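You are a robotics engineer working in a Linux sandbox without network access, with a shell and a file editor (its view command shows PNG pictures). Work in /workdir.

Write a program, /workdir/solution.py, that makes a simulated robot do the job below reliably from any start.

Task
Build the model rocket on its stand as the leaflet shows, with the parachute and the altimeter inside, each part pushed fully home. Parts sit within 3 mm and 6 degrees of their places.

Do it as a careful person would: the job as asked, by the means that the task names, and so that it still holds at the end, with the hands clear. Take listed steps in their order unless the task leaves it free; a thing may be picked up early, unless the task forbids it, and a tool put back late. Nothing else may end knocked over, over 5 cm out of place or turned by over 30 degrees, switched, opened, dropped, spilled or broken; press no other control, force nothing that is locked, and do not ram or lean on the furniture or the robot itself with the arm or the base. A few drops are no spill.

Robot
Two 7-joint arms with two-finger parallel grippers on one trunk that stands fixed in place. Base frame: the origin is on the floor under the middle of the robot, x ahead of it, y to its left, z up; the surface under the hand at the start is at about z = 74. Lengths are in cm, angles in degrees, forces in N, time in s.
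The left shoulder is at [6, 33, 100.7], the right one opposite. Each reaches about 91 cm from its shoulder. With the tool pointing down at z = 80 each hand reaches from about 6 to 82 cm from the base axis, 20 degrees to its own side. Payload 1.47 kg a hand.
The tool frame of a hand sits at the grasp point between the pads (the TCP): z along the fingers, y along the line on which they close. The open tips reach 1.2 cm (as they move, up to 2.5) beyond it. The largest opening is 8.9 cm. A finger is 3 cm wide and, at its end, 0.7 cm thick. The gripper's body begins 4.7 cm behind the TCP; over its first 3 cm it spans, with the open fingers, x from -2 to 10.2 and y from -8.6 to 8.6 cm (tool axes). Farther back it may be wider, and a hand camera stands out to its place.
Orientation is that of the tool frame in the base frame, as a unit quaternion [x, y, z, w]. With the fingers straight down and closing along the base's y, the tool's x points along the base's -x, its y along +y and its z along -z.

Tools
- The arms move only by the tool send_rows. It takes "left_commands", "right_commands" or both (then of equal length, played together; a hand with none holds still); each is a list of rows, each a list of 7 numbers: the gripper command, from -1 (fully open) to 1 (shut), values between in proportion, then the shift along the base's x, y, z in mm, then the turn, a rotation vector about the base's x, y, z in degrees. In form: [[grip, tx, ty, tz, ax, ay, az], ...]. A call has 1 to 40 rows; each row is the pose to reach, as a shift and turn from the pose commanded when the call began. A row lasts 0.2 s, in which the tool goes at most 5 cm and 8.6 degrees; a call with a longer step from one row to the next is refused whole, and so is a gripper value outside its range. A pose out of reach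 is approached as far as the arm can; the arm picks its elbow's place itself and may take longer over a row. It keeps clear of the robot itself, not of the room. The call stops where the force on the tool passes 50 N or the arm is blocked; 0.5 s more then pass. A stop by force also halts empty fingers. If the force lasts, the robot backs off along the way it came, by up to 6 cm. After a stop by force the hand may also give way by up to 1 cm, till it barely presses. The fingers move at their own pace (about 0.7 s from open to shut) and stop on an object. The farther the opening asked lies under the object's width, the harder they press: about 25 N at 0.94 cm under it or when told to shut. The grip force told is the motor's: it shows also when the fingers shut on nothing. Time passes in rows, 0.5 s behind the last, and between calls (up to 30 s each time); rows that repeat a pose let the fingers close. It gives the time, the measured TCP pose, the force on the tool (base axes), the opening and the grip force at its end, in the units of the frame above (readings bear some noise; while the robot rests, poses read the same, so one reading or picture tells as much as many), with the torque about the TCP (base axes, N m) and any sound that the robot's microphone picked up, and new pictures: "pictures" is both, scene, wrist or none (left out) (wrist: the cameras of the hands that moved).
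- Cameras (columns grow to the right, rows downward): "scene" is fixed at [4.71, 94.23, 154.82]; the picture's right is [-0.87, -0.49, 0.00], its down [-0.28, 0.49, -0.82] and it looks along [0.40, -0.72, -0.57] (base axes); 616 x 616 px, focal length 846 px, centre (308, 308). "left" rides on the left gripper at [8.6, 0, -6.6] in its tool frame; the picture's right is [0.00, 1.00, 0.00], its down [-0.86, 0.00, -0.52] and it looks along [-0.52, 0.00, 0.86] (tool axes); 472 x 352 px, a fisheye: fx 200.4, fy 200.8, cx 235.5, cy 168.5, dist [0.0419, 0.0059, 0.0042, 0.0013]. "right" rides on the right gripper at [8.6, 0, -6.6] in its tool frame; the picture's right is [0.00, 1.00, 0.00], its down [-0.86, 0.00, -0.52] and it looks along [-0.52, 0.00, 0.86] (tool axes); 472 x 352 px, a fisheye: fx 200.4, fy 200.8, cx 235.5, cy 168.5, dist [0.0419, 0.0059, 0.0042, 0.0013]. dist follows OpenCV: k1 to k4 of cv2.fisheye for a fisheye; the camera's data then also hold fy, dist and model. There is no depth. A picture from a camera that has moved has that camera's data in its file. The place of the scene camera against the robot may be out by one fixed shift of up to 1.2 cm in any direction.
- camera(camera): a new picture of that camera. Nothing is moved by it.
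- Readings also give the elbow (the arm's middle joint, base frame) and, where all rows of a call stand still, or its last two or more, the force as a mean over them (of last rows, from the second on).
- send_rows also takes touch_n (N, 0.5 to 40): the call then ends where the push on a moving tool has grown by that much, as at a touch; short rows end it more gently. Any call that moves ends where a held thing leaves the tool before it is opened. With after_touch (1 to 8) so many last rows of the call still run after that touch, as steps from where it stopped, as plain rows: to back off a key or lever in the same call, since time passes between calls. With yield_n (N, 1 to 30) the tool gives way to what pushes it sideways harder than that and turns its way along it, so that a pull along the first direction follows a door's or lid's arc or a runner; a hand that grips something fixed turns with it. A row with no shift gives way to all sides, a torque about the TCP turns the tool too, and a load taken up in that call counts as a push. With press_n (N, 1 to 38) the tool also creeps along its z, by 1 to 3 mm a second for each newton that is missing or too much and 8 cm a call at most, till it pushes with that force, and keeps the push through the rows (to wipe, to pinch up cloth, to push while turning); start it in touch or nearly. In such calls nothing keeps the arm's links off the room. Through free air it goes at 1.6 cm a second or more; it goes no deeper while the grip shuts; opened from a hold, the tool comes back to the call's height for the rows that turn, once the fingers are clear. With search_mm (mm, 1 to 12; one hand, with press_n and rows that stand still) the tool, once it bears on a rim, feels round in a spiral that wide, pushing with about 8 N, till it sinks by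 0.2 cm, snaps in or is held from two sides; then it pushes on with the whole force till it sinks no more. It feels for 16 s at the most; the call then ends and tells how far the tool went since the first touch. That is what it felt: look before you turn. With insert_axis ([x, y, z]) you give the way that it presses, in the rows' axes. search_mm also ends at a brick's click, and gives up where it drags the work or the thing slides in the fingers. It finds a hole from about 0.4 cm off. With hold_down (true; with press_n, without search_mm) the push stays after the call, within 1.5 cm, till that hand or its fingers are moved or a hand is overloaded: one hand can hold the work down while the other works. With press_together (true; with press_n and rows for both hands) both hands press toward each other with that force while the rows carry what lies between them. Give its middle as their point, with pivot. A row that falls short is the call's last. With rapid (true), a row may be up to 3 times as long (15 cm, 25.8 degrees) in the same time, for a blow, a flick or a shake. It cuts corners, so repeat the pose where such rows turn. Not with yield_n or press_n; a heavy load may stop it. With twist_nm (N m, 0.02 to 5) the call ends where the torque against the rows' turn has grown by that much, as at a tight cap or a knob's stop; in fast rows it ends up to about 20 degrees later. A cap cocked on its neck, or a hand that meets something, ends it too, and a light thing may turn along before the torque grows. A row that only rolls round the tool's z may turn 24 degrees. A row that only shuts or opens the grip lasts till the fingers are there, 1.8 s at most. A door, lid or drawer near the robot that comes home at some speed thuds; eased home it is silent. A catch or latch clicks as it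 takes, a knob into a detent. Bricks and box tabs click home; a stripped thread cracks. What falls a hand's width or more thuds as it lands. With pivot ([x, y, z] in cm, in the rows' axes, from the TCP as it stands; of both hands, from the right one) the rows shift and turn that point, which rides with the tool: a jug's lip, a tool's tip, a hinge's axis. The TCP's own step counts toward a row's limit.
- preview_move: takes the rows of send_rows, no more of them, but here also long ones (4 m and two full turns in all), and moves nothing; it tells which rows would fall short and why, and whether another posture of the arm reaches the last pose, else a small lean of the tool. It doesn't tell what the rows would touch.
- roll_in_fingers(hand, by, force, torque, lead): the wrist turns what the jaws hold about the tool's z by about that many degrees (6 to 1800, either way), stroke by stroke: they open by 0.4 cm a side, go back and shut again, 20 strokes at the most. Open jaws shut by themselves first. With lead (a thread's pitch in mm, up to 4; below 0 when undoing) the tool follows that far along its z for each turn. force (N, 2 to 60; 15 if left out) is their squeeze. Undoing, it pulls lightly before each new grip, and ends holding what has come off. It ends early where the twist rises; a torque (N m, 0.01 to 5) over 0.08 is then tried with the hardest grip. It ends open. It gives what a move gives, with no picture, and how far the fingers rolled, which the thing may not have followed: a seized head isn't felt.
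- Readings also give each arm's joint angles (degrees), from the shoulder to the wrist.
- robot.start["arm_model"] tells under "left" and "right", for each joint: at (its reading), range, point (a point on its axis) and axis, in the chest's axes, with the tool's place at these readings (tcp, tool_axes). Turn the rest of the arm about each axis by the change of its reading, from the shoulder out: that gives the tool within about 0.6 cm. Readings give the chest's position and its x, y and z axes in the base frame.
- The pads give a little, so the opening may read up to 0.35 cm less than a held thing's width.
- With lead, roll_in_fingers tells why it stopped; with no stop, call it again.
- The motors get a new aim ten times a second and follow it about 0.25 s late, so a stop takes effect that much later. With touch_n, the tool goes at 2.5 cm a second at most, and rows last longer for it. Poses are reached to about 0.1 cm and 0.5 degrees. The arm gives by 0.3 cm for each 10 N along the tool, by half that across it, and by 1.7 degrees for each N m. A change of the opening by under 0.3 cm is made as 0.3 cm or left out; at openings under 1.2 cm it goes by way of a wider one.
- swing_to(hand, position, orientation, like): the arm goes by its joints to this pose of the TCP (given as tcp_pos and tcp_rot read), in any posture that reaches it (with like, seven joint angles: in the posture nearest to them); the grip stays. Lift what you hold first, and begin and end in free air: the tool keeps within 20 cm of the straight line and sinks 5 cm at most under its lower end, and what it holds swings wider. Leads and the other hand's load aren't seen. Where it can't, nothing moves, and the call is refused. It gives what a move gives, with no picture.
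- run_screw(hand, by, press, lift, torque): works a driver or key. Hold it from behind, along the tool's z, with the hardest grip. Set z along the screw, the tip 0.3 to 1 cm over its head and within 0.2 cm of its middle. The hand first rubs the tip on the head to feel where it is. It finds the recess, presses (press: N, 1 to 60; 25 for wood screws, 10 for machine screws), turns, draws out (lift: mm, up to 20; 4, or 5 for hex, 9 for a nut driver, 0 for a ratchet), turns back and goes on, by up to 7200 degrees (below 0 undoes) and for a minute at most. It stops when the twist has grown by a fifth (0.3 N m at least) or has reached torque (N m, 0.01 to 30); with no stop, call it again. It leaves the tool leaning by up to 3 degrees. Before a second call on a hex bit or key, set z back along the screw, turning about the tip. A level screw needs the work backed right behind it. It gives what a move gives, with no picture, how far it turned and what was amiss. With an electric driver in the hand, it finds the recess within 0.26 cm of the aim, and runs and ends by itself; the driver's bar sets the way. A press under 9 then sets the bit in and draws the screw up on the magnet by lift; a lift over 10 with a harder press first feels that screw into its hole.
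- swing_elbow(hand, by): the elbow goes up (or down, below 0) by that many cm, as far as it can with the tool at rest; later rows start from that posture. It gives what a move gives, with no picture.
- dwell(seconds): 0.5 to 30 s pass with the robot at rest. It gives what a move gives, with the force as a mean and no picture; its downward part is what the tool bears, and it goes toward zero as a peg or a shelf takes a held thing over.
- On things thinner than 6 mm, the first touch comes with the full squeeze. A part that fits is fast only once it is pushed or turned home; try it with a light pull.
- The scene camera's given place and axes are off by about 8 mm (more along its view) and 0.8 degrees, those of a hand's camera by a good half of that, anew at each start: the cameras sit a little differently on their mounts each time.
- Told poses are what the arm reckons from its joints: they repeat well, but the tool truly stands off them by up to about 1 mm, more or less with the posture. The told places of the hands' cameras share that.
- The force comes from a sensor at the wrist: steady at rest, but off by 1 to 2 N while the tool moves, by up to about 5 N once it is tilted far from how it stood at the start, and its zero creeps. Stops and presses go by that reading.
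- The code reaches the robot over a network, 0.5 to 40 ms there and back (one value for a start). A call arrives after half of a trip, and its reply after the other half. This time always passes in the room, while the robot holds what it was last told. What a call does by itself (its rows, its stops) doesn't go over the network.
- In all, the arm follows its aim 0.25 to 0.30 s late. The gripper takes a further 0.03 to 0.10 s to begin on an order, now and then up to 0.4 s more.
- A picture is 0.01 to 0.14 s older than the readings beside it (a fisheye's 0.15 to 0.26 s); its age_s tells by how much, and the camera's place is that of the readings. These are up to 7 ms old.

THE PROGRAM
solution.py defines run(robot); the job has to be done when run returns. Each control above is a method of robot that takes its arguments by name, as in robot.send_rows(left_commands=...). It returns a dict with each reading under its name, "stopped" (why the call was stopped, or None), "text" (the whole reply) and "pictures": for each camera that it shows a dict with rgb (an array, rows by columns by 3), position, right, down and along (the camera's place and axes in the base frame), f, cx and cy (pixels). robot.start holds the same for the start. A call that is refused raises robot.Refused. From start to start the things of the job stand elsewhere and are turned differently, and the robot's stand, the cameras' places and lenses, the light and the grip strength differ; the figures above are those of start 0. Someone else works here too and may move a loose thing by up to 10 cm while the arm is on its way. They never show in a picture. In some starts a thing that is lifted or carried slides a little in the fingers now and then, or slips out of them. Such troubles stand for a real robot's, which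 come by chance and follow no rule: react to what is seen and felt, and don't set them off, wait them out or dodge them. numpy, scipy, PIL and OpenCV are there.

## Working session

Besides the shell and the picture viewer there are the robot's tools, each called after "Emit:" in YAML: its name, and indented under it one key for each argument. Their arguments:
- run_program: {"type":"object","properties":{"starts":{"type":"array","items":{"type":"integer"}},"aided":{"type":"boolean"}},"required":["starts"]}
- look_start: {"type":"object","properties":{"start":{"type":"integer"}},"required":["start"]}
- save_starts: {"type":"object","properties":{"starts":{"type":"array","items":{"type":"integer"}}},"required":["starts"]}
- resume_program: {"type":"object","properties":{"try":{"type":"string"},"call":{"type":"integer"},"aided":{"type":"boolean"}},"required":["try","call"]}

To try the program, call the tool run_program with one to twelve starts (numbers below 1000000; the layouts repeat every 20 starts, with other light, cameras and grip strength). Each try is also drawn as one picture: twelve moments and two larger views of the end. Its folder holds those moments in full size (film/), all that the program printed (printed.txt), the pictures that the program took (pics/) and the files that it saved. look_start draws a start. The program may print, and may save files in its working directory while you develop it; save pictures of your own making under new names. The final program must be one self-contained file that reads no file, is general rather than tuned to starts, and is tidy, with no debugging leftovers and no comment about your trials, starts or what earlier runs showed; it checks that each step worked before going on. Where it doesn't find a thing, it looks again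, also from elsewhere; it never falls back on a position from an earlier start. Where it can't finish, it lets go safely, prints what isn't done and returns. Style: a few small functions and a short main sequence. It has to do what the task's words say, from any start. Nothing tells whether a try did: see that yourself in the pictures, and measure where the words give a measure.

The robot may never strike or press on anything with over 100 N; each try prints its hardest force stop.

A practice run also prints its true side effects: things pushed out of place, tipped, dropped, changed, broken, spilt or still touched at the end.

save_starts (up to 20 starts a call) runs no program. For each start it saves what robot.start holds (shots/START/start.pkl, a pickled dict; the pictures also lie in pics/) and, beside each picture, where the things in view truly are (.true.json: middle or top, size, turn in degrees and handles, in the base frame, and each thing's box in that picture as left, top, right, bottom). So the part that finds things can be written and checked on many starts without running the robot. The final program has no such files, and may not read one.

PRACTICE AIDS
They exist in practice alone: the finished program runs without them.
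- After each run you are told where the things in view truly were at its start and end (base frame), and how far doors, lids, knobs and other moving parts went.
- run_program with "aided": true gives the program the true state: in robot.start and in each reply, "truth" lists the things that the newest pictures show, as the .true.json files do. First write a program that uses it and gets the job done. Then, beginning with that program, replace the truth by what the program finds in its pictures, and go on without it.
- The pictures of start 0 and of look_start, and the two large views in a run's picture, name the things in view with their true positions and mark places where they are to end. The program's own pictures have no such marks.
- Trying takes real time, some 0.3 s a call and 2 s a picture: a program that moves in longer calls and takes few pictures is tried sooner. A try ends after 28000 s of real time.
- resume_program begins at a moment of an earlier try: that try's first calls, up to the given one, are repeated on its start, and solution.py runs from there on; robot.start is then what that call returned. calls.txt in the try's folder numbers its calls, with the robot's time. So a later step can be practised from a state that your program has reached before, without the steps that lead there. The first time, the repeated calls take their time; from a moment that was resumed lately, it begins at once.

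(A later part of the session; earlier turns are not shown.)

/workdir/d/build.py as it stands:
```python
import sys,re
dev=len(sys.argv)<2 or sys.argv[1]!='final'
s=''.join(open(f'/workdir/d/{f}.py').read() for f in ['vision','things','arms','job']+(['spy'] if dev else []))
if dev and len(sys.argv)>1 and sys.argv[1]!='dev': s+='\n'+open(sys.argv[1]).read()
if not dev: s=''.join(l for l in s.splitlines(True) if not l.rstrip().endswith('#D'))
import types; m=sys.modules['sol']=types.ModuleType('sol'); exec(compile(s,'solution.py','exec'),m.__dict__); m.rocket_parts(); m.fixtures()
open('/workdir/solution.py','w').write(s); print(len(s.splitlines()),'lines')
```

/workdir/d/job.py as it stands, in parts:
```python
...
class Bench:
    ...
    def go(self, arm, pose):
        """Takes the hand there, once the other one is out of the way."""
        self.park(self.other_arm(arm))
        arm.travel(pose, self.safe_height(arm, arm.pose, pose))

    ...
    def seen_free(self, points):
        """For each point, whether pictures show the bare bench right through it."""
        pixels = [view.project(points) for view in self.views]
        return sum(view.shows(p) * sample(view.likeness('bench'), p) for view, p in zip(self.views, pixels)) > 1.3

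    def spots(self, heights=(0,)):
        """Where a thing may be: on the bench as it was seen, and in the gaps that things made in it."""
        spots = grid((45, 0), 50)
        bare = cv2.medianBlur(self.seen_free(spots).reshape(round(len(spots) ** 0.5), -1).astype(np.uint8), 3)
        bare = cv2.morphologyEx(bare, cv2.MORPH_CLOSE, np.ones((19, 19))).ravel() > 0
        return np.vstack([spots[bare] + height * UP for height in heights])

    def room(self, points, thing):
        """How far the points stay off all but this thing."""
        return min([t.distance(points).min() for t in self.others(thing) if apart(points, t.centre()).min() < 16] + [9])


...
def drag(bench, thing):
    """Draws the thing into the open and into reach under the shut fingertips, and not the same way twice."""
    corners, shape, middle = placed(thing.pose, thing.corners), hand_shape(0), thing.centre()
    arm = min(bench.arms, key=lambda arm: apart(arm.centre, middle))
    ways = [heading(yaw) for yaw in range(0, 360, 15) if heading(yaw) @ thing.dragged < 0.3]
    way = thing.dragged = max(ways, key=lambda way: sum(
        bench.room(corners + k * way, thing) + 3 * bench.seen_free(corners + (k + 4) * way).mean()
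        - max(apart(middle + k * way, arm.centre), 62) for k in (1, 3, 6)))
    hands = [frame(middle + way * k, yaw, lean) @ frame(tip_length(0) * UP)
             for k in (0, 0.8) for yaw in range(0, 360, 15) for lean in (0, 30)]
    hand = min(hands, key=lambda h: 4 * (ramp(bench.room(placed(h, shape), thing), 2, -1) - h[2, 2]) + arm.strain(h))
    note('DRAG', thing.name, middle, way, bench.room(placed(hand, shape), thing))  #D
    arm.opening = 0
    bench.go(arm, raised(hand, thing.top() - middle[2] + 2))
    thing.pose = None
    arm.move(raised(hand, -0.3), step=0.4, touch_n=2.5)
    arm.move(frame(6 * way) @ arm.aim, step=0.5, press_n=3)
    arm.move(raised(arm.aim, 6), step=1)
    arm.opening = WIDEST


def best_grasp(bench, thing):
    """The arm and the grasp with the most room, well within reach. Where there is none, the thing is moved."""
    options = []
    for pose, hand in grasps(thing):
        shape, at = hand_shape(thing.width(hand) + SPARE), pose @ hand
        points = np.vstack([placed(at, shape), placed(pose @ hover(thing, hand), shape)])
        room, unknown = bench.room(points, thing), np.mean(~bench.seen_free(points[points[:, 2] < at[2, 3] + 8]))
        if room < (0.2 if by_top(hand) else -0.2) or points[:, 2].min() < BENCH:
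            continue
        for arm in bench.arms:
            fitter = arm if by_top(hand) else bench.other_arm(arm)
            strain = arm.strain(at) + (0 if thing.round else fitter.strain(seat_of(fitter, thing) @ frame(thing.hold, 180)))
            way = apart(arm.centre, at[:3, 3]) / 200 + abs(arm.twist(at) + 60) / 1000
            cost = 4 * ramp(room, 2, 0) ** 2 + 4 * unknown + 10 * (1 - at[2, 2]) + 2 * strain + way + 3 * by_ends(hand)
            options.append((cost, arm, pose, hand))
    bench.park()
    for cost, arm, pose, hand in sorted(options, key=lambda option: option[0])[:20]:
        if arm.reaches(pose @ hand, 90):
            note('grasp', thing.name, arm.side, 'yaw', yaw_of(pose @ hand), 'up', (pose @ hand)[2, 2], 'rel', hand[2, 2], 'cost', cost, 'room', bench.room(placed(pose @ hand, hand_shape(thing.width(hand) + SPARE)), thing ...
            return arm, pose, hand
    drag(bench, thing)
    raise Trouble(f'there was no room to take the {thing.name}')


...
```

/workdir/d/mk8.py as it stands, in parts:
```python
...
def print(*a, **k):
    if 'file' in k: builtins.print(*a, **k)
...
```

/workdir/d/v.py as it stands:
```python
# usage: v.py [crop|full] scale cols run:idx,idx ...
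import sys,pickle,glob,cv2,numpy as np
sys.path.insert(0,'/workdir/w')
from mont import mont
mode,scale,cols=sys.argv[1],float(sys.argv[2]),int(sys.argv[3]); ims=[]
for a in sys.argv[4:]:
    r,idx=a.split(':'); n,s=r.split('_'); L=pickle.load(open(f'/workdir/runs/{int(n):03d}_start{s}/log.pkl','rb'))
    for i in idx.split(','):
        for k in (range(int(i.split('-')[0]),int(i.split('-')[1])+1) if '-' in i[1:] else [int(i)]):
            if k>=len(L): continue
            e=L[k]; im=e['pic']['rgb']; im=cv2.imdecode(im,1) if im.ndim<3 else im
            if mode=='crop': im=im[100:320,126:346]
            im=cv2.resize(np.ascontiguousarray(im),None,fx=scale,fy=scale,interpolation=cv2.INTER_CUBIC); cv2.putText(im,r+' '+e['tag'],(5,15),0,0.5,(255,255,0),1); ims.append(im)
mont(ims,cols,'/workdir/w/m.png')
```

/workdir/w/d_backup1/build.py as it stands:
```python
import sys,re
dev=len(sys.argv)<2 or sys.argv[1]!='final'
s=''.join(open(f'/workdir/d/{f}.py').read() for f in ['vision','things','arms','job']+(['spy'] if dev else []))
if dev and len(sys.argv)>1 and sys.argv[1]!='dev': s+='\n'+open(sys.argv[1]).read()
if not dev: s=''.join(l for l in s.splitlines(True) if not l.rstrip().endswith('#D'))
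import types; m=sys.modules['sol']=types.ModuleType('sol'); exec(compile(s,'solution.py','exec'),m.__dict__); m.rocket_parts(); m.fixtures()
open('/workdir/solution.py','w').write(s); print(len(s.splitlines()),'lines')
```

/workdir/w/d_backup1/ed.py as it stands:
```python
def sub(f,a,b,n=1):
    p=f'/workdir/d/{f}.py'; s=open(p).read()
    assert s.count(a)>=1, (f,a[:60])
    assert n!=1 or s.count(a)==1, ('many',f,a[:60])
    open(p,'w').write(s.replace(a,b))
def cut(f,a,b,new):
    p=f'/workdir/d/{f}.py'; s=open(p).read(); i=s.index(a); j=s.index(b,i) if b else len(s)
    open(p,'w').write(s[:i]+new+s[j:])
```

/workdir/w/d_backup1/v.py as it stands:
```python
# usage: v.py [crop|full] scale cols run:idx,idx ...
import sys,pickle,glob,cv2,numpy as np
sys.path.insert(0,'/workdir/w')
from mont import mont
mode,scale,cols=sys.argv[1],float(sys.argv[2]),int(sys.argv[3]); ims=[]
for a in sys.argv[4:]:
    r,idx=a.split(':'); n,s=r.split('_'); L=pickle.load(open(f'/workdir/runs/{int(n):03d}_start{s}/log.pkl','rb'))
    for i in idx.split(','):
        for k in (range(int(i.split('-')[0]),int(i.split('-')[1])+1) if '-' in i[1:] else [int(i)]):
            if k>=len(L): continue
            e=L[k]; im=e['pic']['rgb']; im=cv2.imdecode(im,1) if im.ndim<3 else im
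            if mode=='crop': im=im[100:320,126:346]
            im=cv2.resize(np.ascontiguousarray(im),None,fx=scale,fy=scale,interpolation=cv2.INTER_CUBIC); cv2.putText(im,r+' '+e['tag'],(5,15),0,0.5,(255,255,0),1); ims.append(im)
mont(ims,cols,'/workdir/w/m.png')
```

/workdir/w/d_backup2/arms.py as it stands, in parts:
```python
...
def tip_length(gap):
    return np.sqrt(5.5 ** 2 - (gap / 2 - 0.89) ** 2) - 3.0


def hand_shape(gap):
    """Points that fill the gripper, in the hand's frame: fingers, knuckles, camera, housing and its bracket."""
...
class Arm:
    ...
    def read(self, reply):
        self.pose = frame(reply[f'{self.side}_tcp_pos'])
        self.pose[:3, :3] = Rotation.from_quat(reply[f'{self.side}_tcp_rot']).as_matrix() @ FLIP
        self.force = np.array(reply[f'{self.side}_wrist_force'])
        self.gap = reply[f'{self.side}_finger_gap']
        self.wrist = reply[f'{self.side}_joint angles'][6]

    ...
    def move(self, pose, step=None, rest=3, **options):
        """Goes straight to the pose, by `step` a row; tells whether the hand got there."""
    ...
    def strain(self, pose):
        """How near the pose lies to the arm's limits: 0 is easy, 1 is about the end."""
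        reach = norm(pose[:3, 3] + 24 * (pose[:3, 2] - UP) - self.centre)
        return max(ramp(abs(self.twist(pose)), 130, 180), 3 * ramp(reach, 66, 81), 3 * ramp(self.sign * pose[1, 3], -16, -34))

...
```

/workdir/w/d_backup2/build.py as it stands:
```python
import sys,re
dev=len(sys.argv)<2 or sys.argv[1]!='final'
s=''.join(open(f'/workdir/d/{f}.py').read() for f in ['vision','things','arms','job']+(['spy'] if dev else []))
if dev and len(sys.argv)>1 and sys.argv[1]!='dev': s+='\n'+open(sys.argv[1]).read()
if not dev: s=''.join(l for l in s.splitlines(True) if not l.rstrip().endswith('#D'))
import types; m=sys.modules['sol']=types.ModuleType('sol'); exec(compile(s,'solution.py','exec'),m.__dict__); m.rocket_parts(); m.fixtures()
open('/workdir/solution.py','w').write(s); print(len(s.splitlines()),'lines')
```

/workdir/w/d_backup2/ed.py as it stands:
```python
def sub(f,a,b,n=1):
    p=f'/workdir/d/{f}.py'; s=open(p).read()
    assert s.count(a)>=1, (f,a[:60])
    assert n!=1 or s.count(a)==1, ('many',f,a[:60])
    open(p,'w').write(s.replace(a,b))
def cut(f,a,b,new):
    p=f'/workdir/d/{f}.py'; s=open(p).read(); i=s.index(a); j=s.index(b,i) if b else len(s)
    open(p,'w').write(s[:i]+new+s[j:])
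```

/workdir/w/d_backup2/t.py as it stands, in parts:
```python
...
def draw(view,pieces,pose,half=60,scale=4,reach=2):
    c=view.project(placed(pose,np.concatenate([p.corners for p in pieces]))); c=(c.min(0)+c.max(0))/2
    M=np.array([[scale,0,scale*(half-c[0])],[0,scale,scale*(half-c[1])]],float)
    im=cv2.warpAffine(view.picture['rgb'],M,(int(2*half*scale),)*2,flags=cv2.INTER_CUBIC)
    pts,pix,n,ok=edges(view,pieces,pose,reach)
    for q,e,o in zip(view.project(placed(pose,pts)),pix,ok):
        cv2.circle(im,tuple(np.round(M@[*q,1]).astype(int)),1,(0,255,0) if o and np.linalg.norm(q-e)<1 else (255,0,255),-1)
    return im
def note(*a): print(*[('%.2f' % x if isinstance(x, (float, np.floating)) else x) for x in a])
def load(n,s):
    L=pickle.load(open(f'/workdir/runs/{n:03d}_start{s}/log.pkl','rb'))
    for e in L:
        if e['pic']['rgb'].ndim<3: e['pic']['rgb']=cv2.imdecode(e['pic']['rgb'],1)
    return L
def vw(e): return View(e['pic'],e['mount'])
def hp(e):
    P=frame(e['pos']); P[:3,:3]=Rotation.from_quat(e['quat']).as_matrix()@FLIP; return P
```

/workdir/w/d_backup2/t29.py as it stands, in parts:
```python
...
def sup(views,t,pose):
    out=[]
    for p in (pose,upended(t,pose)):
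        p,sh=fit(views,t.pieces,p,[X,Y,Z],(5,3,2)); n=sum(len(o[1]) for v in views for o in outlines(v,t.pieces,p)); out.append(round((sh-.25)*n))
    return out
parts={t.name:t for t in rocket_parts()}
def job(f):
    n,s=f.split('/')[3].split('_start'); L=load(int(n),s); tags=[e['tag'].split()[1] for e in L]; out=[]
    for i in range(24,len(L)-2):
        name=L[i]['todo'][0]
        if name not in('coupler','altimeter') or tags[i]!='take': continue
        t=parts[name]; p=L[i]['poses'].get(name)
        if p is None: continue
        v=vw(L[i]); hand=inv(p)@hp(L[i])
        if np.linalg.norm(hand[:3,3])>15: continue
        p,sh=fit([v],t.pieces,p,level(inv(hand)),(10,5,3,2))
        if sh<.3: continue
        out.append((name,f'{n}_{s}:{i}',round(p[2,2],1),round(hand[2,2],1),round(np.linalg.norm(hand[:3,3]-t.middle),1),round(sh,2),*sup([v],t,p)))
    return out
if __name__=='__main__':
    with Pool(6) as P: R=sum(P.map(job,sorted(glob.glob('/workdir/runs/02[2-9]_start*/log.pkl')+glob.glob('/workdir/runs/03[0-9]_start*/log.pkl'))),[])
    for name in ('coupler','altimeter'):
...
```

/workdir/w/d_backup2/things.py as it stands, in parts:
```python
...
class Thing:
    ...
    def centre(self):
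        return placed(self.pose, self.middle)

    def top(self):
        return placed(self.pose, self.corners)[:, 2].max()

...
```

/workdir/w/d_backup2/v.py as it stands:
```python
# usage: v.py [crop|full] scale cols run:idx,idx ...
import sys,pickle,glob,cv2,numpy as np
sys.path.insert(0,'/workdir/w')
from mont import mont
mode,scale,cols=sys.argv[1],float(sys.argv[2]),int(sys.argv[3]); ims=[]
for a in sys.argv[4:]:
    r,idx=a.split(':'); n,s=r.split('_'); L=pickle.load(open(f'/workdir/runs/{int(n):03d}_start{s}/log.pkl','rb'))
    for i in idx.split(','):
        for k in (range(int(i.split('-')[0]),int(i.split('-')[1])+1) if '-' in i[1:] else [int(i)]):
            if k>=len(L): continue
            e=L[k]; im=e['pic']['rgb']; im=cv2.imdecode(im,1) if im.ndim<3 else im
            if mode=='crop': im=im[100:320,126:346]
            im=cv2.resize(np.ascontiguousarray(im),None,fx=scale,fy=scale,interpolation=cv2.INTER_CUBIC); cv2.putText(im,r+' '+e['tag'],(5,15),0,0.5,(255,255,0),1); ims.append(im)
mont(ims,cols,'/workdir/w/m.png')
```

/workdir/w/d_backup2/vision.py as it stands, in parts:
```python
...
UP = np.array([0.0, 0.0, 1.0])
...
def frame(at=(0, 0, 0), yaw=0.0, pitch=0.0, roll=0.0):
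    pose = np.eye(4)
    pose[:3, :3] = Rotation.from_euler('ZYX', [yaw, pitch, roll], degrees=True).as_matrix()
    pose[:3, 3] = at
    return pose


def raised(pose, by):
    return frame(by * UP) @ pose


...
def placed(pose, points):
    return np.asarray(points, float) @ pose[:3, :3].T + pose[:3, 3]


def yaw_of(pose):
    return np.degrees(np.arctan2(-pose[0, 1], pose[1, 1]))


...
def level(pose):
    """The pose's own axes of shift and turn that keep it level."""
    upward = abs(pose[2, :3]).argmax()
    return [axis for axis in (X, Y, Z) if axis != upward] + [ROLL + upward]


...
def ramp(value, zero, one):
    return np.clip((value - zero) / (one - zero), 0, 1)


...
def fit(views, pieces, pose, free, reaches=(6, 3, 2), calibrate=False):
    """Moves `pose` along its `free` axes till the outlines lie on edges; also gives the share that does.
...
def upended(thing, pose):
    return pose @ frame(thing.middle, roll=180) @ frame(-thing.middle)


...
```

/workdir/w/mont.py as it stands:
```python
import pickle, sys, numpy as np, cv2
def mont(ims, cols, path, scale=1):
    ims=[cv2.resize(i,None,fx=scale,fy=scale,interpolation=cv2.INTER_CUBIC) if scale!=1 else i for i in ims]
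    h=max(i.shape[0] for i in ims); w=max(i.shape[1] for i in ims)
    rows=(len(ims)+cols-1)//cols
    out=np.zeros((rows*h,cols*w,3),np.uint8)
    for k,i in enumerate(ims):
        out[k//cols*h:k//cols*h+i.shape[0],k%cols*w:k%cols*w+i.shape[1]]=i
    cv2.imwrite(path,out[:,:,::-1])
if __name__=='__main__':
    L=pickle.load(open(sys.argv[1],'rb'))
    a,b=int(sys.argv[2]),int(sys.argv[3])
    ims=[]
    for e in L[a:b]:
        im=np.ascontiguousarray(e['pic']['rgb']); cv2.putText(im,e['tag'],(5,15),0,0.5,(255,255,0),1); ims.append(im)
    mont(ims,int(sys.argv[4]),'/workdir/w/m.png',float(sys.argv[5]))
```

```bash
cd /workdir && ls runs | tail -3 && python3 -W ignore d/s.py 35 | head -70; grep -n "wrong_way_round\|lean in" d/job.py
```

```text
033_start58
034_start58
035_start58
== 035_start58
   6   1   | seated altimeter 0.29 [-0.07 -0.05 -1.02] err [-31.26 14.15 17.55] true [79.0, -15.3, 75.1] tilt 0/90 [-1.0]
  58  13   | >> ['right hand out of reach, approached as far as the arm can: row 1 (row 1: the arm is stretched; short by 0.6 cm and 0.0 degrees)']
  58  13   | short right [ 77.29 -14.4 101. ] -30.00 [-58.8 -15.36 -1. -0.06 -0.22 -0.02]
  62  14   | >> ['right hand out of reach, approached as far as the arm can: row 1 (row 1: the arm is stretched; short by 1.6 cm and 0.0 degrees)']
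  62  14   | short right [ 79.87 -13.59 101. ] -115.00 [-86.17 -22.89 0.2 0. 0. -0. ]
  66  15   | >> ['right hand out of reach, approached as far as the arm can: row 1 (row 1: the arm is stretched; short by 1.7 cm and 0.0 degrees)']
  66  15   | short right [ 80.9 -16.09 101. ] 160.00 [-90.31 -20.12 -0.9 0.21 -0.15 0.08]
  70  16   | >> ['right hand out of reach, approached as far as the arm can: row 1 (row 1: the arm is stretched; short by 0.9 cm and 0.0 degrees)']
  70  16   | short right [ 78.5 -17.34 101. ] 75.00 [-66.04 -14.64 -0.1 0.02 0.16 0.05]
  71  17   | seek altimeter err [-0.1 -0.14 -0.01] true [79.0, -15.3, 75.1] tilt 90/90
  81  17   | DRAG altimeter [ 78.9 -15.44 75.09] [-0.97 -0.26 0. ] 9
  87  17   | short right [ 71.91 -16.65 79.03] 165.00 [ 9.86 -2.27 -16.4 0. 0. 0. ]
  88  17   | TROUBLE there was no room to take the altimeter
  96  19   | seated altimeter 0.28 [-0.11 -0. -1.14] err [-30.56 14.55 17.55] true [78.3, -15.7, 75.1] tilt 0/90 [-1.0]
 124  25   | >> ['right hand out of reach, approached as far as the arm can: row 1 (row 1: the arm is stretched; short by 1.7 cm and 0.0 degrees)']
 124  25   | short right [ 76.64 -14.71 101. ] -30.00 [-53.68 -13.43 -0.9 -0.08 0.14 0.09]
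 128  26   | >> ['right hand out of reach, approached as far as the arm can: row 1 (row 1: the arm is stretched; short by 1.3 cm and 0.0 degrees)']
 128  26   | short right [ 79.21 -13.89 101. ] -115.00 [-78.65 -20.06 -0.9 -0.1 -0.06 -0.16]
 132  27   | >> ['right hand out of reach, approached as far as the arm can: row 1 (row 1: the arm is stretched; short by 1.4 cm and 0.0 degrees)']
 132  27   | short right [ 80.25 -16.39 101. ] 160.00 [-82.69 -18.69 -0.7 -0.04 -0.23 0.19]
 136  28   | >> ['right hand out of reach, approached as far as the arm can: row 1 (row 1: the arm is stretched; short by 0.5 cm and 0.0 degrees)']
 136  28   | short right [ 77.85 -17.64 101. ] 75.00 [-58.12 -13.51 -1.6 0.16 -0.02 -0.11]
 137  29   | seek altimeter err [-0.05 -0.26 -0.49] true [78.3, -15.7, 75.1] tilt 95/90
 139  29   | DRAG altimeter [ 78.25 -15.96 74.61] [-0. -1. 0.] 9
 145  29   | short right [ 77.21 -21.34 79.52] 150.10 [ 9.6 -5.6 -17.5 0. 0. 0. ]
 146  29   | TROUBLE there was no room to take the altimeter
 154  31   | seated altimeter 0.27 [-0.13 -0.02 -0.94] err [-30.56 14.55 17.55] true [78.3, -15.7, 75.1] tilt 0/90 [-1.0]
 206  43   | >> ['right hand out of reach, approached as far as the arm can: row 1 (row 1: the arm is stretched; short by 1.7 cm and 0.0 degrees)']
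 206  43   | short right [ 76.67 -14.75 101. ] -30.00 [-52.64 -13.94 -0.7 -0.25 -0.05 -0.13]
 210  44   | >> ['right hand out of reach, approached as far as the arm can: row 1 (row 1: the arm is stretched; short by 1.2 cm and 0.0 degrees)']
 210  44   | short right [ 79.25 -13.93 101. ] -115.00 [-79.12 -20.07 -0.9 -0.04 -0.16 0.19]
 214  45   | >> ['right hand out of reach, approached as far as the arm can: row 1 (row 1: the arm is stretched; short by 1.5 cm and 0.0 degrees)']
 214  45   | short right [ 80.29 -16.43 101. ] 160.00 [-84.36 -19.1 -0.4 -0.11 0.02 -0.17]
 218  46   | >> ['right hand out of reach, approached as far as the arm can: row 1 (row 1: the arm is stretched; short by 0.6 cm and 0.0 degrees)']
 218  46   | short right [ 77.89 -17.68 101. ] 75.00 [-58.59 -12.62 -1.6 -0.09 -0.07 0.05]
 219  47   | seek altimeter err [-0.08 -0.15 -0.01] true [78.3, -15.7, 75.1] tilt 90/90
 222  47  altime right | grasp altimeter right yaw -6.66 up 1.00 rel 0.00 cost 3.27 room 9
 226  48  altime right | >> ['right hand out of reach, approached as far as the arm can: row 1 (row 1: the arm is stretched; short by 0.8 cm and 0.0 degrees)']
 226  48  altime right | short right [ 76.42 -15.67 79.18] -6.68 [-1.21 0.12 8.2 -0.01 -0.11 -0.08]
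 227  48  altime right | TROUBLE the fingers met something at the altimeter
 229  48  altime right | >> ['right hand out of reach, approached as far as the arm can: row 4 (row 4: the arm is stretched; short by 1.3 cm and 0.0 degrees)']
 229  48  altime right | short right [ 76.39 -15.72 82.52] -6.77 [ -1.26 0.04 -12.26 -0.01 -0.23 0. ]
 236  50  altime right | seated altimeter 0.26 [-0.02 -0.02 -0.98] err [-30.56 14.55 17.55] true [78.3, -15.7, 75.1] tilt 0/90 [-1.0]
 288  62  altime right | >> ['right hand out of reach, approached as far as the arm can: row 1 (row 1: the arm is stretched; short by 1.6 cm and 0.0 degrees)']
 288  62  altime right | short right [ 76.67 -14.83 101. ] -30.00 [-52.26 -13.42 1.6 -0.23 -0.41 -0.13]
 292  63  altime right | >> ['right hand out of reach, approached as far as the arm can: row 1 (row 1: the arm is stretched; short by 1.2 cm and 0.0 degrees)']
 292  63  altime right | short right [ 79.24 -14.01 101. ] -115.00 [-78.33 -20.35 -2. 0.16 -0.04 -0. ]
 296  64  altime right | >> ['right hand out of reach, approached as far as the arm can: row 1 (row 1: the arm is stretched; short by 1.7 cm and 0.0 degrees)']
 296  64  altime right | short right [ 80.28 -16.51 101. ] 160.00 [-85.48 -19.08 0.1 0.23 -0.04 0.19]
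 300  65  altime right | >> ['right hand out of reach, approached as far as the arm can: row 1 (row 1: the arm is stretched; short by 0.8 cm and 0.0 degrees)']
 300  65  altime right | short right [ 77.88 -17.76 101. ] 75.00 [-60.31 -12.91 1. 0.11 0.23 0.05]
 301  66  altime right | seek altimeter err [ 0.01 -0.12 -0.01] true [78.3, -15.7, 75.1] tilt 90/90
 304  66  altime right | grasp altimeter right yaw -6.32 up 1.00 rel 0.00 cost 3.31 room 9
 308  67  altime right | >> ['right hand out of reach, approached as far as the arm can: row 1 (row 1: the arm is stretched; short by 1.5 cm and 1.0 degrees)']
 308  67  altime right | short right [ 76.44 -15.64 79.18] -7.30 [-2.01 -0.53 13.6 -0.01 -0.11 0.77]
 346  71  altime right | home 0.25 [-0.8 0.7 7.2]
 368  75  clear  right | >> ['heard: thud', 'stopped in row 11 (right hand): the held thing left the tool; the commanded pose is now the measured one']
 368  75  clear  right | TROUBLE the clear tube slipped out of the fingers
 376  77  clear  right | seated clear tube 0.15 [-0.55 -0.35 -0.68] err [15.24 7.35 17.7 ] true [32.5, -8.5, 76.1] tilt 0/90 [-1.0]
 414  87  clear  right | seek clear tube err [-0.05 -0.23 0.04] true [32.5, -8.5, 76.1] tilt 90/90
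 417  87  clear  right | grasp clear tube right yaw -131.67 up 1.00 rel 0.00 cost 0.78 room 6.42
 426  89  clear  right | >> ['heard: thud', 'stopped in row 8 (right hand): the held thing left the tool; the commanded pose is now the measured one']
 426  89  clear  right | TROUBLE the clear tube slipped out of the fingers
 473 101  clear  right | seek clear tube err [-0.07 0.06 0.04] true [39.6, 1.2, 76.1] tilt 90/90
 476 101  clear  right | grasp clear tube right yaw -33.50 up 0.97 rel 0.00 cost 7.68 room -0.10
 485 103  clear  right | TROUBLE the clear tube has to be taken anew
 519 109  clear  right | grasp clear tube right yaw -164.73 up 1.00 rel 0.00 cost 0.27 room 2.55
 522 110  clear  right | confirm clear tube 0.63 [-0. 0.66 0.17] err [-0.14 -0.2 0.02] true [35.6, -13.5, 76.1] tilt 90/90
 612 121  nose ce left | END []
100:                if wrong_way_round(views, thing, thing.pose):
195:    hands = [frame(thing.hold, 180, lean) for lean in ((0, -20) if thing.round else (0,))]
223:             for k in (0, 0.8) for yaw in range(0, 360, 15) for lean in (0, 30)]
277:    if wrong_way_round([view], thing, thing.pose):
507:    if share < 0.32 or apart(off, 0) > 0.6 or abs(off[2]) > 0.4 or wrong_way_round(views, thing, pose):
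```

```bash
cd /workdir && python3 - <<'E'
import sys; sys.path.insert(0,'d')
from ed import *
sub('job','''    """Draws the thing into the open and into reach under the shut fingertips, and not the same way twice."""''','''    """Draws the thing into the open with the shut fingertips, behind it or else on it, and not the same way twice."""''')
sub('job',"""    hands = [frame(middle + way * k, yaw, lean) @ frame(tip_length(0) * UP)
             for k in (0, 0.8) for yaw in range(0, 360, 15) for lean in (0, 30)]
    hand = min(hands, key=lambda h: 4 * (ramp(bench.room(placed(h, shape), thing), 2, -1) - h[2, 2]) + arm.strain(h))
""","""    behind = ((corners - middle) @ way).min() - 1.8
    hands = [(k != behind, frame(middle + way * k, yaw, lean) @ frame(tip_length(0) * UP))
             for k in (behind, 0, 0.8) for yaw in range(0, 360, 15) for lean in (0, 30)]
    costs = [on_it + 4 * (ramp(bench.room(placed(h, shape), thing), 2, -1) - h[2, 2]) + arm.strain(h) for on_it, h in hands]
    hand = hands[np.argmin(costs)][1]
""")
sub('job',"arm.move(frame(6 * way) @ arm.aim, step=0.5, press_n=3)","arm.move(frame(7 * way) @ arm.aim, step=0.4, press_n=3)")
sub('job',"note('DRAG', thing.name, middle, way,","note('DRAG', thing.name, middle, way, hand[:3, 3] - middle, hand[2, 2],")
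E
sed -n 214,236p d/job.py; python3 d/build.py d/x8.py
```

```text
def drag(bench, thing):
    """Draws the thing into the open with the shut fingertips, behind it or else on it, and not the same way twice."""
    corners, shape, middle = placed(thing.pose, thing.corners), hand_shape(0), thing.centre()
    arm = min(bench.arms, key=lambda arm: apart(arm.centre, middle))
    ways = [heading(yaw) for yaw in range(0, 360, 15) if heading(yaw) @ thing.dragged < 0.3]
    way = thing.dragged = max(ways, key=lambda way: sum(
        bench.room(corners + k * way, thing) + 3 * bench.seen_free(corners + (k + 4) * way).mean()
        - max(apart(middle + k * way, arm.centre), 62) for k in (1, 3, 6)))
    behind = ((corners - middle) @ way).min() - 1.8
    hands = [(k != behind, frame(middle + way * k, yaw, lean) @ frame(tip_length(0) * UP))
             for k in (behind, 0, 0.8) for yaw in range(0, 360, 15) for lean in (0, 30)]
    costs = [on_it + 4 * (ramp(bench.room(placed(h, shape), thing), 2, -1) - h[2, 2]) + arm.strain(h) for on_it, h in hands]
    hand = hands[np.argmin(costs)][1]
    note('DRAG', thing.name, middle, way, hand[:3, 3] - middle, hand[2, 2], bench.room(placed(hand, shape), thing))  #D
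    arm.opening = 0
    bench.go(arm, raised(hand, thing.top() - middle[2] + 2))
    thing.pose = None
    arm.move(raised(hand, -0.3), step=0.4, touch_n=2.5)
    arm.move(frame(7 * way) @ arm.aim, step=0.4, press_n=3)
    arm.move(raised(arm.aim, 6), step=1)
    arm.opening = WIDEST


1203 lines
```

Emit:
resume_program:
  try: "033_start58"
  call: 544
  aided: true

```text
start 58: the program ran to its end; ended at 1473 s after 304 calls; force stops 1, the hardest at 50 N; side effects: none; picture: runs/036_start58/film.png
truly, at the start (base frame, cm): rocket fin middle [32.8, 20.5, 77.3], turned 13.0 degrees; rocket fin middle [33.9, 16.1, 77.3], turned 13.0 degrees; rocket fin middle [34.9, 11.7, 77.3], turned 13.0 degrees; white body tube middle [47.5, -11.2, 78.5], turned -38.0 degrees; packed parachute middle [46.8, -20.8, 76.4], turned -13.0 degrees; blue coupler middle [60.6, -4.6, 75.7], turned -53.0 degrees; rocket altimeter middle [60.3, -15.2, 75.7], turned -103.0 degrees; clear payload tube middle [29.7, -11.5, 76.8], turned 103.0 degrees; red nose cone middle [57.1, 25.7, 77.8], turned 165.0 degrees; rocket tail middle [48.1, -1.0, 79.0], turned -90.0 degrees; fin holder middle [33.8, 16.1, 74.9], turned -77.0 degrees
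truly, at the end (base frame, cm): rocket fin middle [32.8, 20.5, 77.3], turned 13.0 degrees; rocket fin middle [33.9, 16.1, 77.3], turned 13.0 degrees; rocket fin middle [34.9, 11.7, 77.3], turned 13.0 degrees; white body tube middle [47.8, -1.0, 85.3], turned -39.0 degrees; blue coupler middle [47.8, -1.0, 90.3], turned 128.0 degrees; rocket altimeter middle [47.8, -0.9, 92.7], turned -18.0 degrees; clear payload tube middle [47.8, -0.9, 93.8], turned 129.0 degrees; red nose cone middle [47.7, -0.9, 99.2], turned 144.0 degrees; folded teal t-shirt middle [43.8, 49.8, 77.1], turned -89.0 degrees; folded teal t-shirt middle [44.1, 50.2, 75.0], turned -91.0 degrees
```

```bash
cd /workdir && python3 -W ignore d/s.py 36 | grep -v 'out of reach\| 101\. ' | head -40; grep -n -B6 -A6 -i 'force' runs/036_start58/out.txt | cut -c1-260 | head -40
```

```text
== 036_start58
   6   1   | seated altimeter 0.28 [-0.06 -0.03 -0.97] err [-31.26 14.15 17.55] true [79.0, -15.3, 75.1] tilt 0/90 [-1.0]
  71  17   | seek altimeter err [-0.05 -0.18 -0.01] true [79.0, -15.3, 75.1] tilt 90/90
  81  17   | DRAG altimeter [ 78.95 -15.48 75.09] [-0.97 -0.26 0. ] [2.29 0.94 2.1 ] 0.87 9
  84  17   | TROUBLE the right arm met something
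 120  23   | DRAG altimeter [ 78.95 -15.48 75.09] [-0. -1. 0.] [-1.17 3.24 2.1 ] 0.87 9
 127  23   | short right [ 77.83 -19.26 84.38] 165.03 [ 3.8 -0.9 -7.6 0.11 0.02 0.04]
 127  23   | TROUBLE there was no room to take the altimeter
 135  25   | seated altimeter 0.30 [-0.1 -0. -1.12] err [-31.06 20.25 17.55] true [78.8, -21.4, 75.1] tilt 0/90 [-1.0]
 176  35   | seek altimeter err [-0.13 -0.13 -0.01] true [78.8, -21.4, 75.1] tilt 90/90
 179  35  altime right | grasp altimeter right yaw -1.23 up 1.00 rel 0.00 cost 2.77 room 9
 304  52  nose ce left | END []
48-  77  17  1095    preview left [ 77.1  -15.44  76.69] 178.75 left hand would fall short: row 5 (row 5: the arm is stretched; short by 18.4 cm and 0.0 degrees; no clear posture reaches the last pose from here)
49-  78  17  1095    preview right [ 78.95 -15.48  76.64] 88.75 right hand would fall short: row 4, 5, 6 (row 4: joint 7 at its end (1 is at the shoulder); short by 4.7 cm and 52.0 degrees; no clear posture reaches the last pose from here; it does with the too
50-  79  17  1095    preview right [ 78.95 -15.48  76.64] -91.25 right hand would fall short: row 5 (row 5: the arm is stretched; short by 6.7 cm and 0.0 degrees; no clear posture reaches the last pose from here; it does with the tool turned by [21.0, -22.0, 0
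51-  80  17  1095    preview left [ 78.95 -15.48  76.64] 88.75 left hand would fall short: row 5 (row 5: the arm is stretched; short by 19.8 cm and 0.0 degrees; no clear posture reaches the last pose from here)
52-  81  17  1095    preview left [ 78.95 -15.48  76.64] -91.25 left hand would fall short: row 4, 5, 6 (row 4: joint 7 at its end (1 is at the shoulder); short by 3.9 cm and 36.0 degrees; no clear posture reaches the last pose from here)
53-  81  17  1095 DRAG altimeter [ 78.95 -15.48  75.09] [-0.97 -0.26  0.  ] [2.29 0.94 2.1 ] 0.87 9
54:  84  17  1104    >> send_rows ['stops so far: 1, the hardest at 50 N', 'stopped in row 5 (right hand): the force on the tool passed its limit at 50 N (the readings are from after the stop); the commanded pose is now the measured o
55-  84  17  1104 TROUBLE the right arm met something
56-  85  17  1106    >> send_rows ['stops so far: 1, the hardest at 50 N']
57-  86  17  1108    >> send_rows ['stops so far: 1, the hardest at 50 N']
58-  87  17  1110    >> send_rows ['stops so far: 1, the hardest at 50 N']
59-  88  17  1113    >> swing_to ['stops so far: 1, the hardest at 50 N']
60-  89  17  1115    >> send_rows ['stops so far: 1, the hardest at 50 N']
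--
88- 120  23  1151    preview left [ 78.95 -15.48  76.64] -91.25 left hand would fall short: row 4, 5, 6 (row 4: joint 7 at its end (1 is at the shoulder); short by 3.9 cm and 36.0 degrees; no clear posture reaches the last pose from here)
89- 120  23  1151 DRAG altimeter [ 78.95 -15.48  75.09] [-0. -1.  0.] [-1.17  3.24  2.1 ] 0.87 9
90- 121  23  1154    >> send_rows ['stops so far: 1, the hardest at 50 N']
91- 122  23  1157    >> send_rows ['stops so far: 1, the hardest at 50 N']
92- 123  23  1159    >> send_rows ['stops so far: 1, the hardest at 50 N']
93- 124  23  1161    >> send_rows ['stops so far: 1, the hardest at 50 N']
94: 125  23  1163    >> send_rows ['stops so far: 1, the hardest at 50 N', "stopped in row 7 (right hand): the force on the tool changed by as much as was asked; the commanded pose now lies on the row's line, as far along as the tool 
95- 126  23  1168    >> send_rows ['stops so far: 1, the hardest at 50 N']
96- 127  23  1170    >> send_rows ['stops so far: 1, the hardest at 50 N']
97- 127  23  1170    short right [ 77.83 -19.26  84.38] 165.03 [ 3.8  -0.9  -7.6   0.11  0.02  0.04]
98- 127  23  1170 TROUBLE there was no room to take the altimeter
99- 128  23  1172    >> send_rows ['stops so far: 1, the hardest at 50 N']
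100- 129  23  1173    >> send_rows ['stops so far: 1, the hardest at 50 N']
--
197- 204  39  1310    >> send_rows ['stops so far: 1, the hardest at 50 N']
198- 205  39  1314    >> send_rows ['stops so far: 1, the hardest at 50 N']
199- 206  39  1315    >> send_rows ['stops so far: 1, the hardest at 50 N']
200- 207  39  1320    >> swing_to ['stops so far: 1, the hardest at 50 N']
201- 208  39  1323    >> send_rows ['stops so far: 1, the hardest at 50 N']
202- 209  39  1324    >> send_rows ['stops so far: 1, the hardest at 50 N']
203: 210  39  1328    >> send_rows ['stops so far: 1, the hardest at 50 N', "stopped in row 13 (left hand): the force on the tool changed by as much as was asked; the commanded pose now lies on the row's line, as far along as the tool 
204- 210  39  1328    touch [ 0.    0.   -0.21] [-1.5  0.8  0.8]
205- 211  39  1329    >> send_rows ['stops so far: 1, the hardest at 50 N']
206- 212  40  1329    in hand altimeter 0.81 [-0.14  0.1   0.  ] gap 2.16 TRUE [-0.13 -0.02  0.05] tilt 0
207- 212  40  1329    mouth 0.83 [0.03 0.06]
208- 213  40  1331    >> send_rows ['stops so far: 1, the hardest at 50 N']
```

```bash
cd /workdir && awk '$1>=80 && $1<=87' runs/036_start58/joints.txt; python3 d/v.py full 1 3 36_58:13,14,15,16,17,36
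```

```text
82 r [ 74. -16.  85.] [13. 55.  2. 54. -1. 71. 14.] [ 32. -27. 113.] travel go drag best_grasp
83 r [ 73. -16.  85.] [ 21.  36.  -8. 100. -11.  16.  26.] [ 26. -26. 121.] travel go drag best_grasp
84 r [ 81. -15.  81.] [18. 54. -5. 75. -9. 23. 23.] [ 32. -25. 114.] travel go drag best_grasp
85 r [ 81. -15.  81.] [18. 54. -5. 75. -9. 22. 23.] [ 31. -25. 114.] grip withdraw let_go run
86 r [ 81. -15.  86.] [18. 49. -4. 75. -8. 28. 22.] [ 30. -26. 116.] withdraw let_go run <module>
87 r [ 69. -18. 103.] [ 20.  13.  -5. 102. -10.  36.  22.] [ 17. -30. 128.] park survey take_stock run
```

View /workdir/w/m.png

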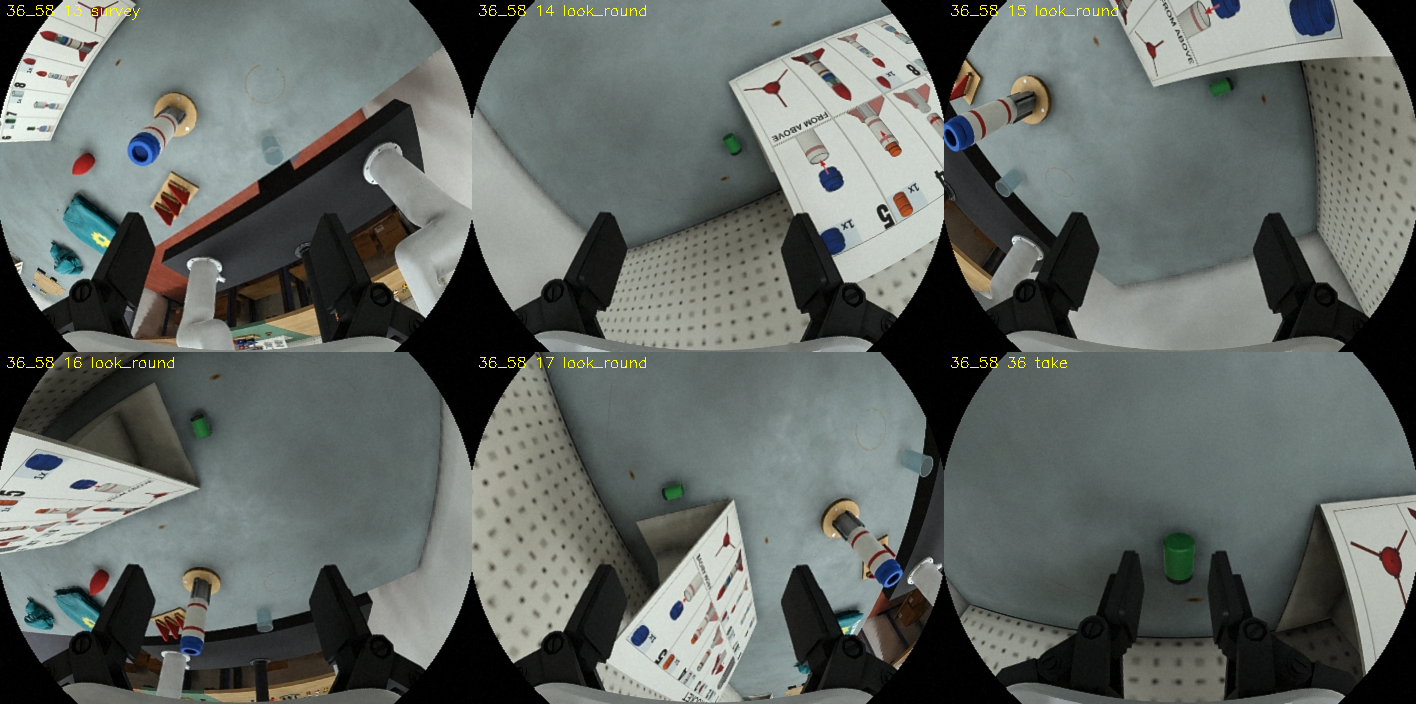

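```bash
cd /workdir && python3 - <<'E'
import sys; sys.path.insert(0,'d')
from ed import *
sub('job','''    def spots(self, heights=(0,)):''','''    def doubt(self, points):
        """The share of a hand's lower points that is not seen to be free."""
        return np.mean(~self.seen_free(points[points[:, 2] < points[:, 2].min() + 10]))

    def spots(self, heights=(0,)):''')
sub('job',"""        room, unknown = bench.room(points, thing), np.mean(~bench.seen_free(points[points[:, 2] < at[2, 3] + 8]))
""","""        room, doubt = bench.room(points, thing), bench.doubt(points)
""")
sub('job',"4 * unknown + 10","4 * doubt + 10")
cut('job',"    behind = ((corners - middle) @ way).min() - 1.8","    note('DRAG'","""    behind = ((corners - middle) @ way).min() - 1.8

    def cost(k, hand):
        points = placed(hand, hand_shape(0))
        return (k != behind) + 4 * ramp(bench.room(points, thing), 2, -1) + 8 * bench.doubt(points) - 4 * hand[2, 2] + arm.strain(hand)
    _, hand = min(((k, frame(middle + way * k, yaw, lean) @ frame(tip_length(0) * UP))
                   for k in (behind, 0, 0.8) for yaw in range(0, 360, 15) for lean in (0, 30)), key=lambda option: cost(*option))
""")
sub('job',"corners, shape, middle = placed(thing.pose, thing.corners), hand_shape(0), thing.centre()","corners, middle = placed(thing.pose, thing.corners), thing.centre()")
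sub('job',"hand[2, 2], bench.room(placed(hand, shape), thing))  #D","hand[2, 2], yaw_of(hand), bench.room(placed(hand, hand_shape(0)), thing), bench.doubt(placed(hand, hand_shape(0))))  #D")
sub('job',"bench.go(arm, raised(hand, thing.top() - middle[2] + 2))","bench.go(arm, raised(hand, thing.top() - middle[2] + 4))")
E
python3 d/build.py d/x8.py
```

```text
1209 lines
```

Emit:
resume_program:
  try: "033_start58"
  call: 544
  aided: true

```text
start 58: the program ran to its end; ended at 1748 s after 454 calls; force stops 0; side effects: none; picture: runs/037_start58/film.png
truly, at the start (base frame, cm): rocket fin middle [32.8, 20.5, 77.3], turned 13.0 degrees; rocket fin middle [33.9, 16.1, 77.3], turned 13.0 degrees; rocket fin middle [34.9, 11.7, 77.3], turned 13.0 degrees; white body tube middle [47.5, -11.2, 78.5], turned -38.0 degrees; packed parachute middle [46.8, -20.8, 76.4], turned -13.0 degrees; blue coupler middle [60.6, -4.6, 75.7], turned -53.0 degrees; rocket altimeter middle [60.3, -15.2, 75.7], turned -103.0 degrees; clear payload tube middle [29.7, -11.5, 76.8], turned 103.0 degrees; red nose cone middle [57.1, 25.7, 77.8], turned 165.0 degrees; rocket tail middle [48.1, -1.0, 79.0], turned -90.0 degrees; fin holder middle [33.8, 16.1, 74.9], turned -77.0 degrees
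truly, at the end (base frame, cm): rocket fin middle [32.8, 20.5, 77.3], turned 13.0 degrees; rocket fin middle [33.9, 16.1, 77.3], turned 13.0 degrees; rocket fin middle [34.9, 11.7, 77.3], turned 13.0 degrees; white body tube middle [47.8, -1.0, 85.3], turned -39.0 degrees; blue coupler middle [47.7, -1.0, 90.3], turned 128.0 degrees; rocket altimeter middle [47.8, -1.0, 92.7], turned -173.0 degrees; clear payload tube middle [47.7, -0.9, 93.8], turned -99.0 degrees; red nose cone middle [47.7, -0.9, 99.2], turned 129.0 degrees; folded teal t-shirt middle [43.8, 49.8, 77.1], turned -89.0 degrees; folded teal t-shirt middle [44.1, 50.2, 75.0], turned -91.0 degrees
```

```bash
cd /workdir && python3 -W ignore d/s.py 37 | grep -v 'out of reach\| 101\. ' | head -40
```

```text
== 037_start58
   6   1   | seated altimeter 0.28 [-0.07 -0.04 -1.02] err [-31.26 14.15 17.55] true [79.0, -15.3, 75.1] tilt 0/90 [-1.0]
  47  11   | seek altimeter err [-0.09 -0.3 -0.39] true [79.0, -15.3, 75.1] tilt 97/90
  49  11   | DRAG altimeter [ 78.91 -15.6 74.71] [-0.97 -0.26 0. ] [2.46 0.33 2.1 ] 0.87 -150.00 9 0.06
  55  11   | short right [ 74.66 -17.14 82.86] -149.74 [ 5.31 2.32 -10.1 -0.03 0.11 0.01]
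  55  11   | TROUBLE there was no room to take the altimeter
  63  13   | seated altimeter 0.30 [-0.08 0.05 -1.5 ] err [-26.96 12.75 17.55] true [74.7, -13.9, 75.1] tilt 0/90 [-1.0]
 104  23   | seek altimeter err [-0.06 -0.19 -0.01] true [74.7, -13.9, 75.1] tilt 90/90
 107  23  altime right | grasp altimeter right yaw -4.98 up 1.00 rel 0.00 cost 2.37 room 9
 112  24  altime right | TROUBLE the fingers met something at the altimeter
 121  26  altime right | seated altimeter 0.28 [-0.03 -0.03 -1.01] err [-26.96 12.75 17.55] true [74.7, -13.9, 75.1] tilt 0/90 [-1.0]
 162  36  altime right | seek altimeter err [-0.05 -0.12 -0.01] true [74.7, -13.9, 75.1] tilt 90/90
 165  36  altime right | grasp altimeter right yaw -6.06 up 1.00 rel 0.00 cost 2.45 room 9
 173  38  altime right | >> ['stopped in row 6 (right hand): the held thing left the tool; the commanded pose is now the measured one']
 173  38  altime right | TROUBLE the altimeter slipped out of the fingers
 182  40  altime right | seated altimeter 0.29 [-0. -0.01 -0.9 ] err [-29.46 13.25 16.95] true [77.2, -14.4, 75.7] tilt 0/180 [-1.0]
 223  50  altime right | seek altimeter err [-0.21 -0.18 -0.48] true [77.2, -14.4, 75.7] tilt 179/180
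 226  50  altime right | grasp altimeter right yaw -114.22 up 0.71 rel -0.71 cost 3.31 room 9
 230  51  altime right | confirm altimeter 0.74 [-0. 0.16 -0.8 ] err [ 0.03 -0.29 0.32] true [77.2, -14.4, 75.7] tilt 176/180
 233  52  altime right | confirm altimeter 0.48 [ 0. -0.15 1.03] err [-0.04 -0.26 -0.71] true [77.2, -14.4, 75.7] tilt 176/180
 247  53  altime right | confirm altimeter 0.40 [0.82 0. 0. ] err [-0.07 0.69 0.49] true [42.1, 12.5, 114.3] tilt 20/20
 260  54  altime right | touch [ 0. 0. -0.74]
 289  55  altime right | entered altimeter left 3 [0.34 0.02]
 314  59  clear  right | >> ['heard: thud', 'stopped in row 6 (right hand): the held thing left the tool; the commanded pose is now the measured one']
 314  59  clear  right | TROUBLE the clear tube slipped out of the fingers
 360  71  clear  right | seek clear tube err [-0.05 -0.19 0.04] true [36.5, -2.5, 76.1] tilt 90/90
 363  71  clear e left | grasp clear tube left yaw 77.21 up 0.97 rel 0.00 cost 0.60 room 1.85
 396  76  clear e left | in hand clear tube 0.83 [ 0.1 -0.14 0. ] gap 4.24 TRUE [-0.03 -0.05 -0.05] tilt 180
 454  83  nose ce left | END []
```

```bash
cd /workdir && cat > d/t30.py <<'E'
exec(open('/workdir/d/t29.py').read().split("def job")[0])
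def job(f):
    n,s=f.split('/')[3].split('_start'); L=load(int(n),s); tags=[e['tag'].split()[1] for e in L]; out=[]
    for i in range(24,len(L)-2):
        name=L[i]['todo'][0]
        if name!='parachute' or tags[i]!='take': continue
        t=parts[name]; p=L[i]['poses'].get(name)
        if p is None: continue
        v=vw(L[i]); hand=inv(p)@hp(L[i])
        if np.linalg.norm(hand[:3,3])>15: continue
        p,sh=fit([v],t.pieces,p,level(inv(hand)),(10,5,3,2))
        if sh<.3: continue
        tr=[x for x in (L[i]['truth'] or []) if 'parach' in x['name']]
        out.append((name,f'{n}_{s}:{i}',round(p[2,2],1),round(hand[2,2],1),round(np.linalg.norm(hand[:3,3]-t.hold),1),round(sh,2),*sup([v],t,p),tr[0]['tilt'] if tr else None, np.hstack([draw(v,t.pieces,q,50,2.5) for q in (p,upended(t,p))])))
    return out
if __name__=='__main__':
    with Pool(2) as P: R=sum(P.map(job,sorted(glob.glob('/workdir/runs/02[2-9]_start*/log.pkl')+glob.glob('/workdir/runs/03[0-4]_start*/log.pkl'))),[])
    for near in (0,1):
        r=[x for x in R if (x[4]<2)==near and x[2]>.95 and x[3]>.9]
        print('upright','near' if near else 'far',len(r),sorted(x[6]-x[7] for x in r))
    ims=[]
    for x in R:
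        if x[2]<=.95 or x[3]<=.9 or x[8]: print(*x[:-1]); ims.append(x[-1]); cv2.putText(x[-1],x[1],(5,15),0,.5,(255,255,0))
    mont((ims+[R[0][-1],R[1][-1]])[-18:],3,'/workdir/w/m.png')
E
time python3 -W ignore d/t30.py
```

```text
upright far 57 [-4, -4, -2, -2, -2, -2, -2, -2, -2, 0, 0, 0, 0, 0, 0, 0, 0, 0, 0, 0, 0, 0, 0, 2, 2, 2, 2, 2, 2, 2, 2, 2, 2, 2, 2, 2, 2, 2, 2, 2, 2, 2, 2, 2, 2, 2, 4, 4, 4, 4, 4, 4, 4, 4, 6, 6, 8]
upright near 57 [6, 6, 7, 7, 8, 8, 8, 9, 10, 10, 12, 12, 13, 13, 13, 14, 14, 15, 16, 16, 16, 17, 17, 18, 18, 18, 18, 18, 18, 18, 18, 19, 19, 20, 20, 20, 20, 20, 20, 20, 20, 21, 21, 21, 22, 22, 22, 22, 22, 22, 22, 23, 23, 24, 28, 28, 36]
parachute 025_12:109 0.6 0.9 3.5 0.88 70 56 52
parachute 025_12:110 0.6 0.9 1.0 0.69 46 32 52
parachute 026_11:74 0.0 -0.3 9.4 0.61 54 48 90
parachute 026_11:75 0.0 -0.3 6.0 0.56 51 44 90
parachute 033_45:43 0.0 -0.0 7.4 0.85 60 48 90
parachute 033_45:44 0.0 -0.0 4.3 0.61 54 34 90
parachute 033_45:59 -0.7 -0.7 10.2 0.59 42 54 48
parachute 033_45:60 -0.7 -0.7 5.5 0.54 26 17 48
parachute 033_45:61 0.9 1.0 3.0 0.94 80 78 160
parachute 033_45:62 0.9 1.0 0.1 0.65 62 54 160
parachute 033_51:43 0.0 -0.3 9.0 0.93 76 78 90
parachute 033_51:44 0.0 -0.3 5.1 0.78 64 62 90
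parachute 033_51:45 1.0 1.0 2.9 0.66 46 46 4
parachute 033_51:46 1.0 1.0 0.1 0.55 54 40 4
parachute 033_51:59 0.7 0.9 3.6 0.67 44 36 46
parachute 033_51:60 0.7 0.9 0.0 0.65 46 26 46
parachute 033_55:57 0.0 -0.0 7.4 0.86 72 54 90
parachute 033_55:58 0.0 0.0 4.3 0.5 48 32 90
parachute 033_55:59 1.0 1.0 3.0 0.84 78 76 1
parachute 033_55:60 1.0 1.0 0.0 0.71 80 63 1
parachute 033_58:43 0.0 -0.0 7.2 0.61 38 51 90
parachute 033_58:44 0.0 0.0 4.1 0.65 49 44 90
parachute 033_58:51 0.0 -0.0 7.5 0.73 63 72 90
parachute 033_58:52 0.0 -0.0 4.4 0.68 46 66 90
real	0m26.481s
user	0m38.945s
sys	0m2.115s
```

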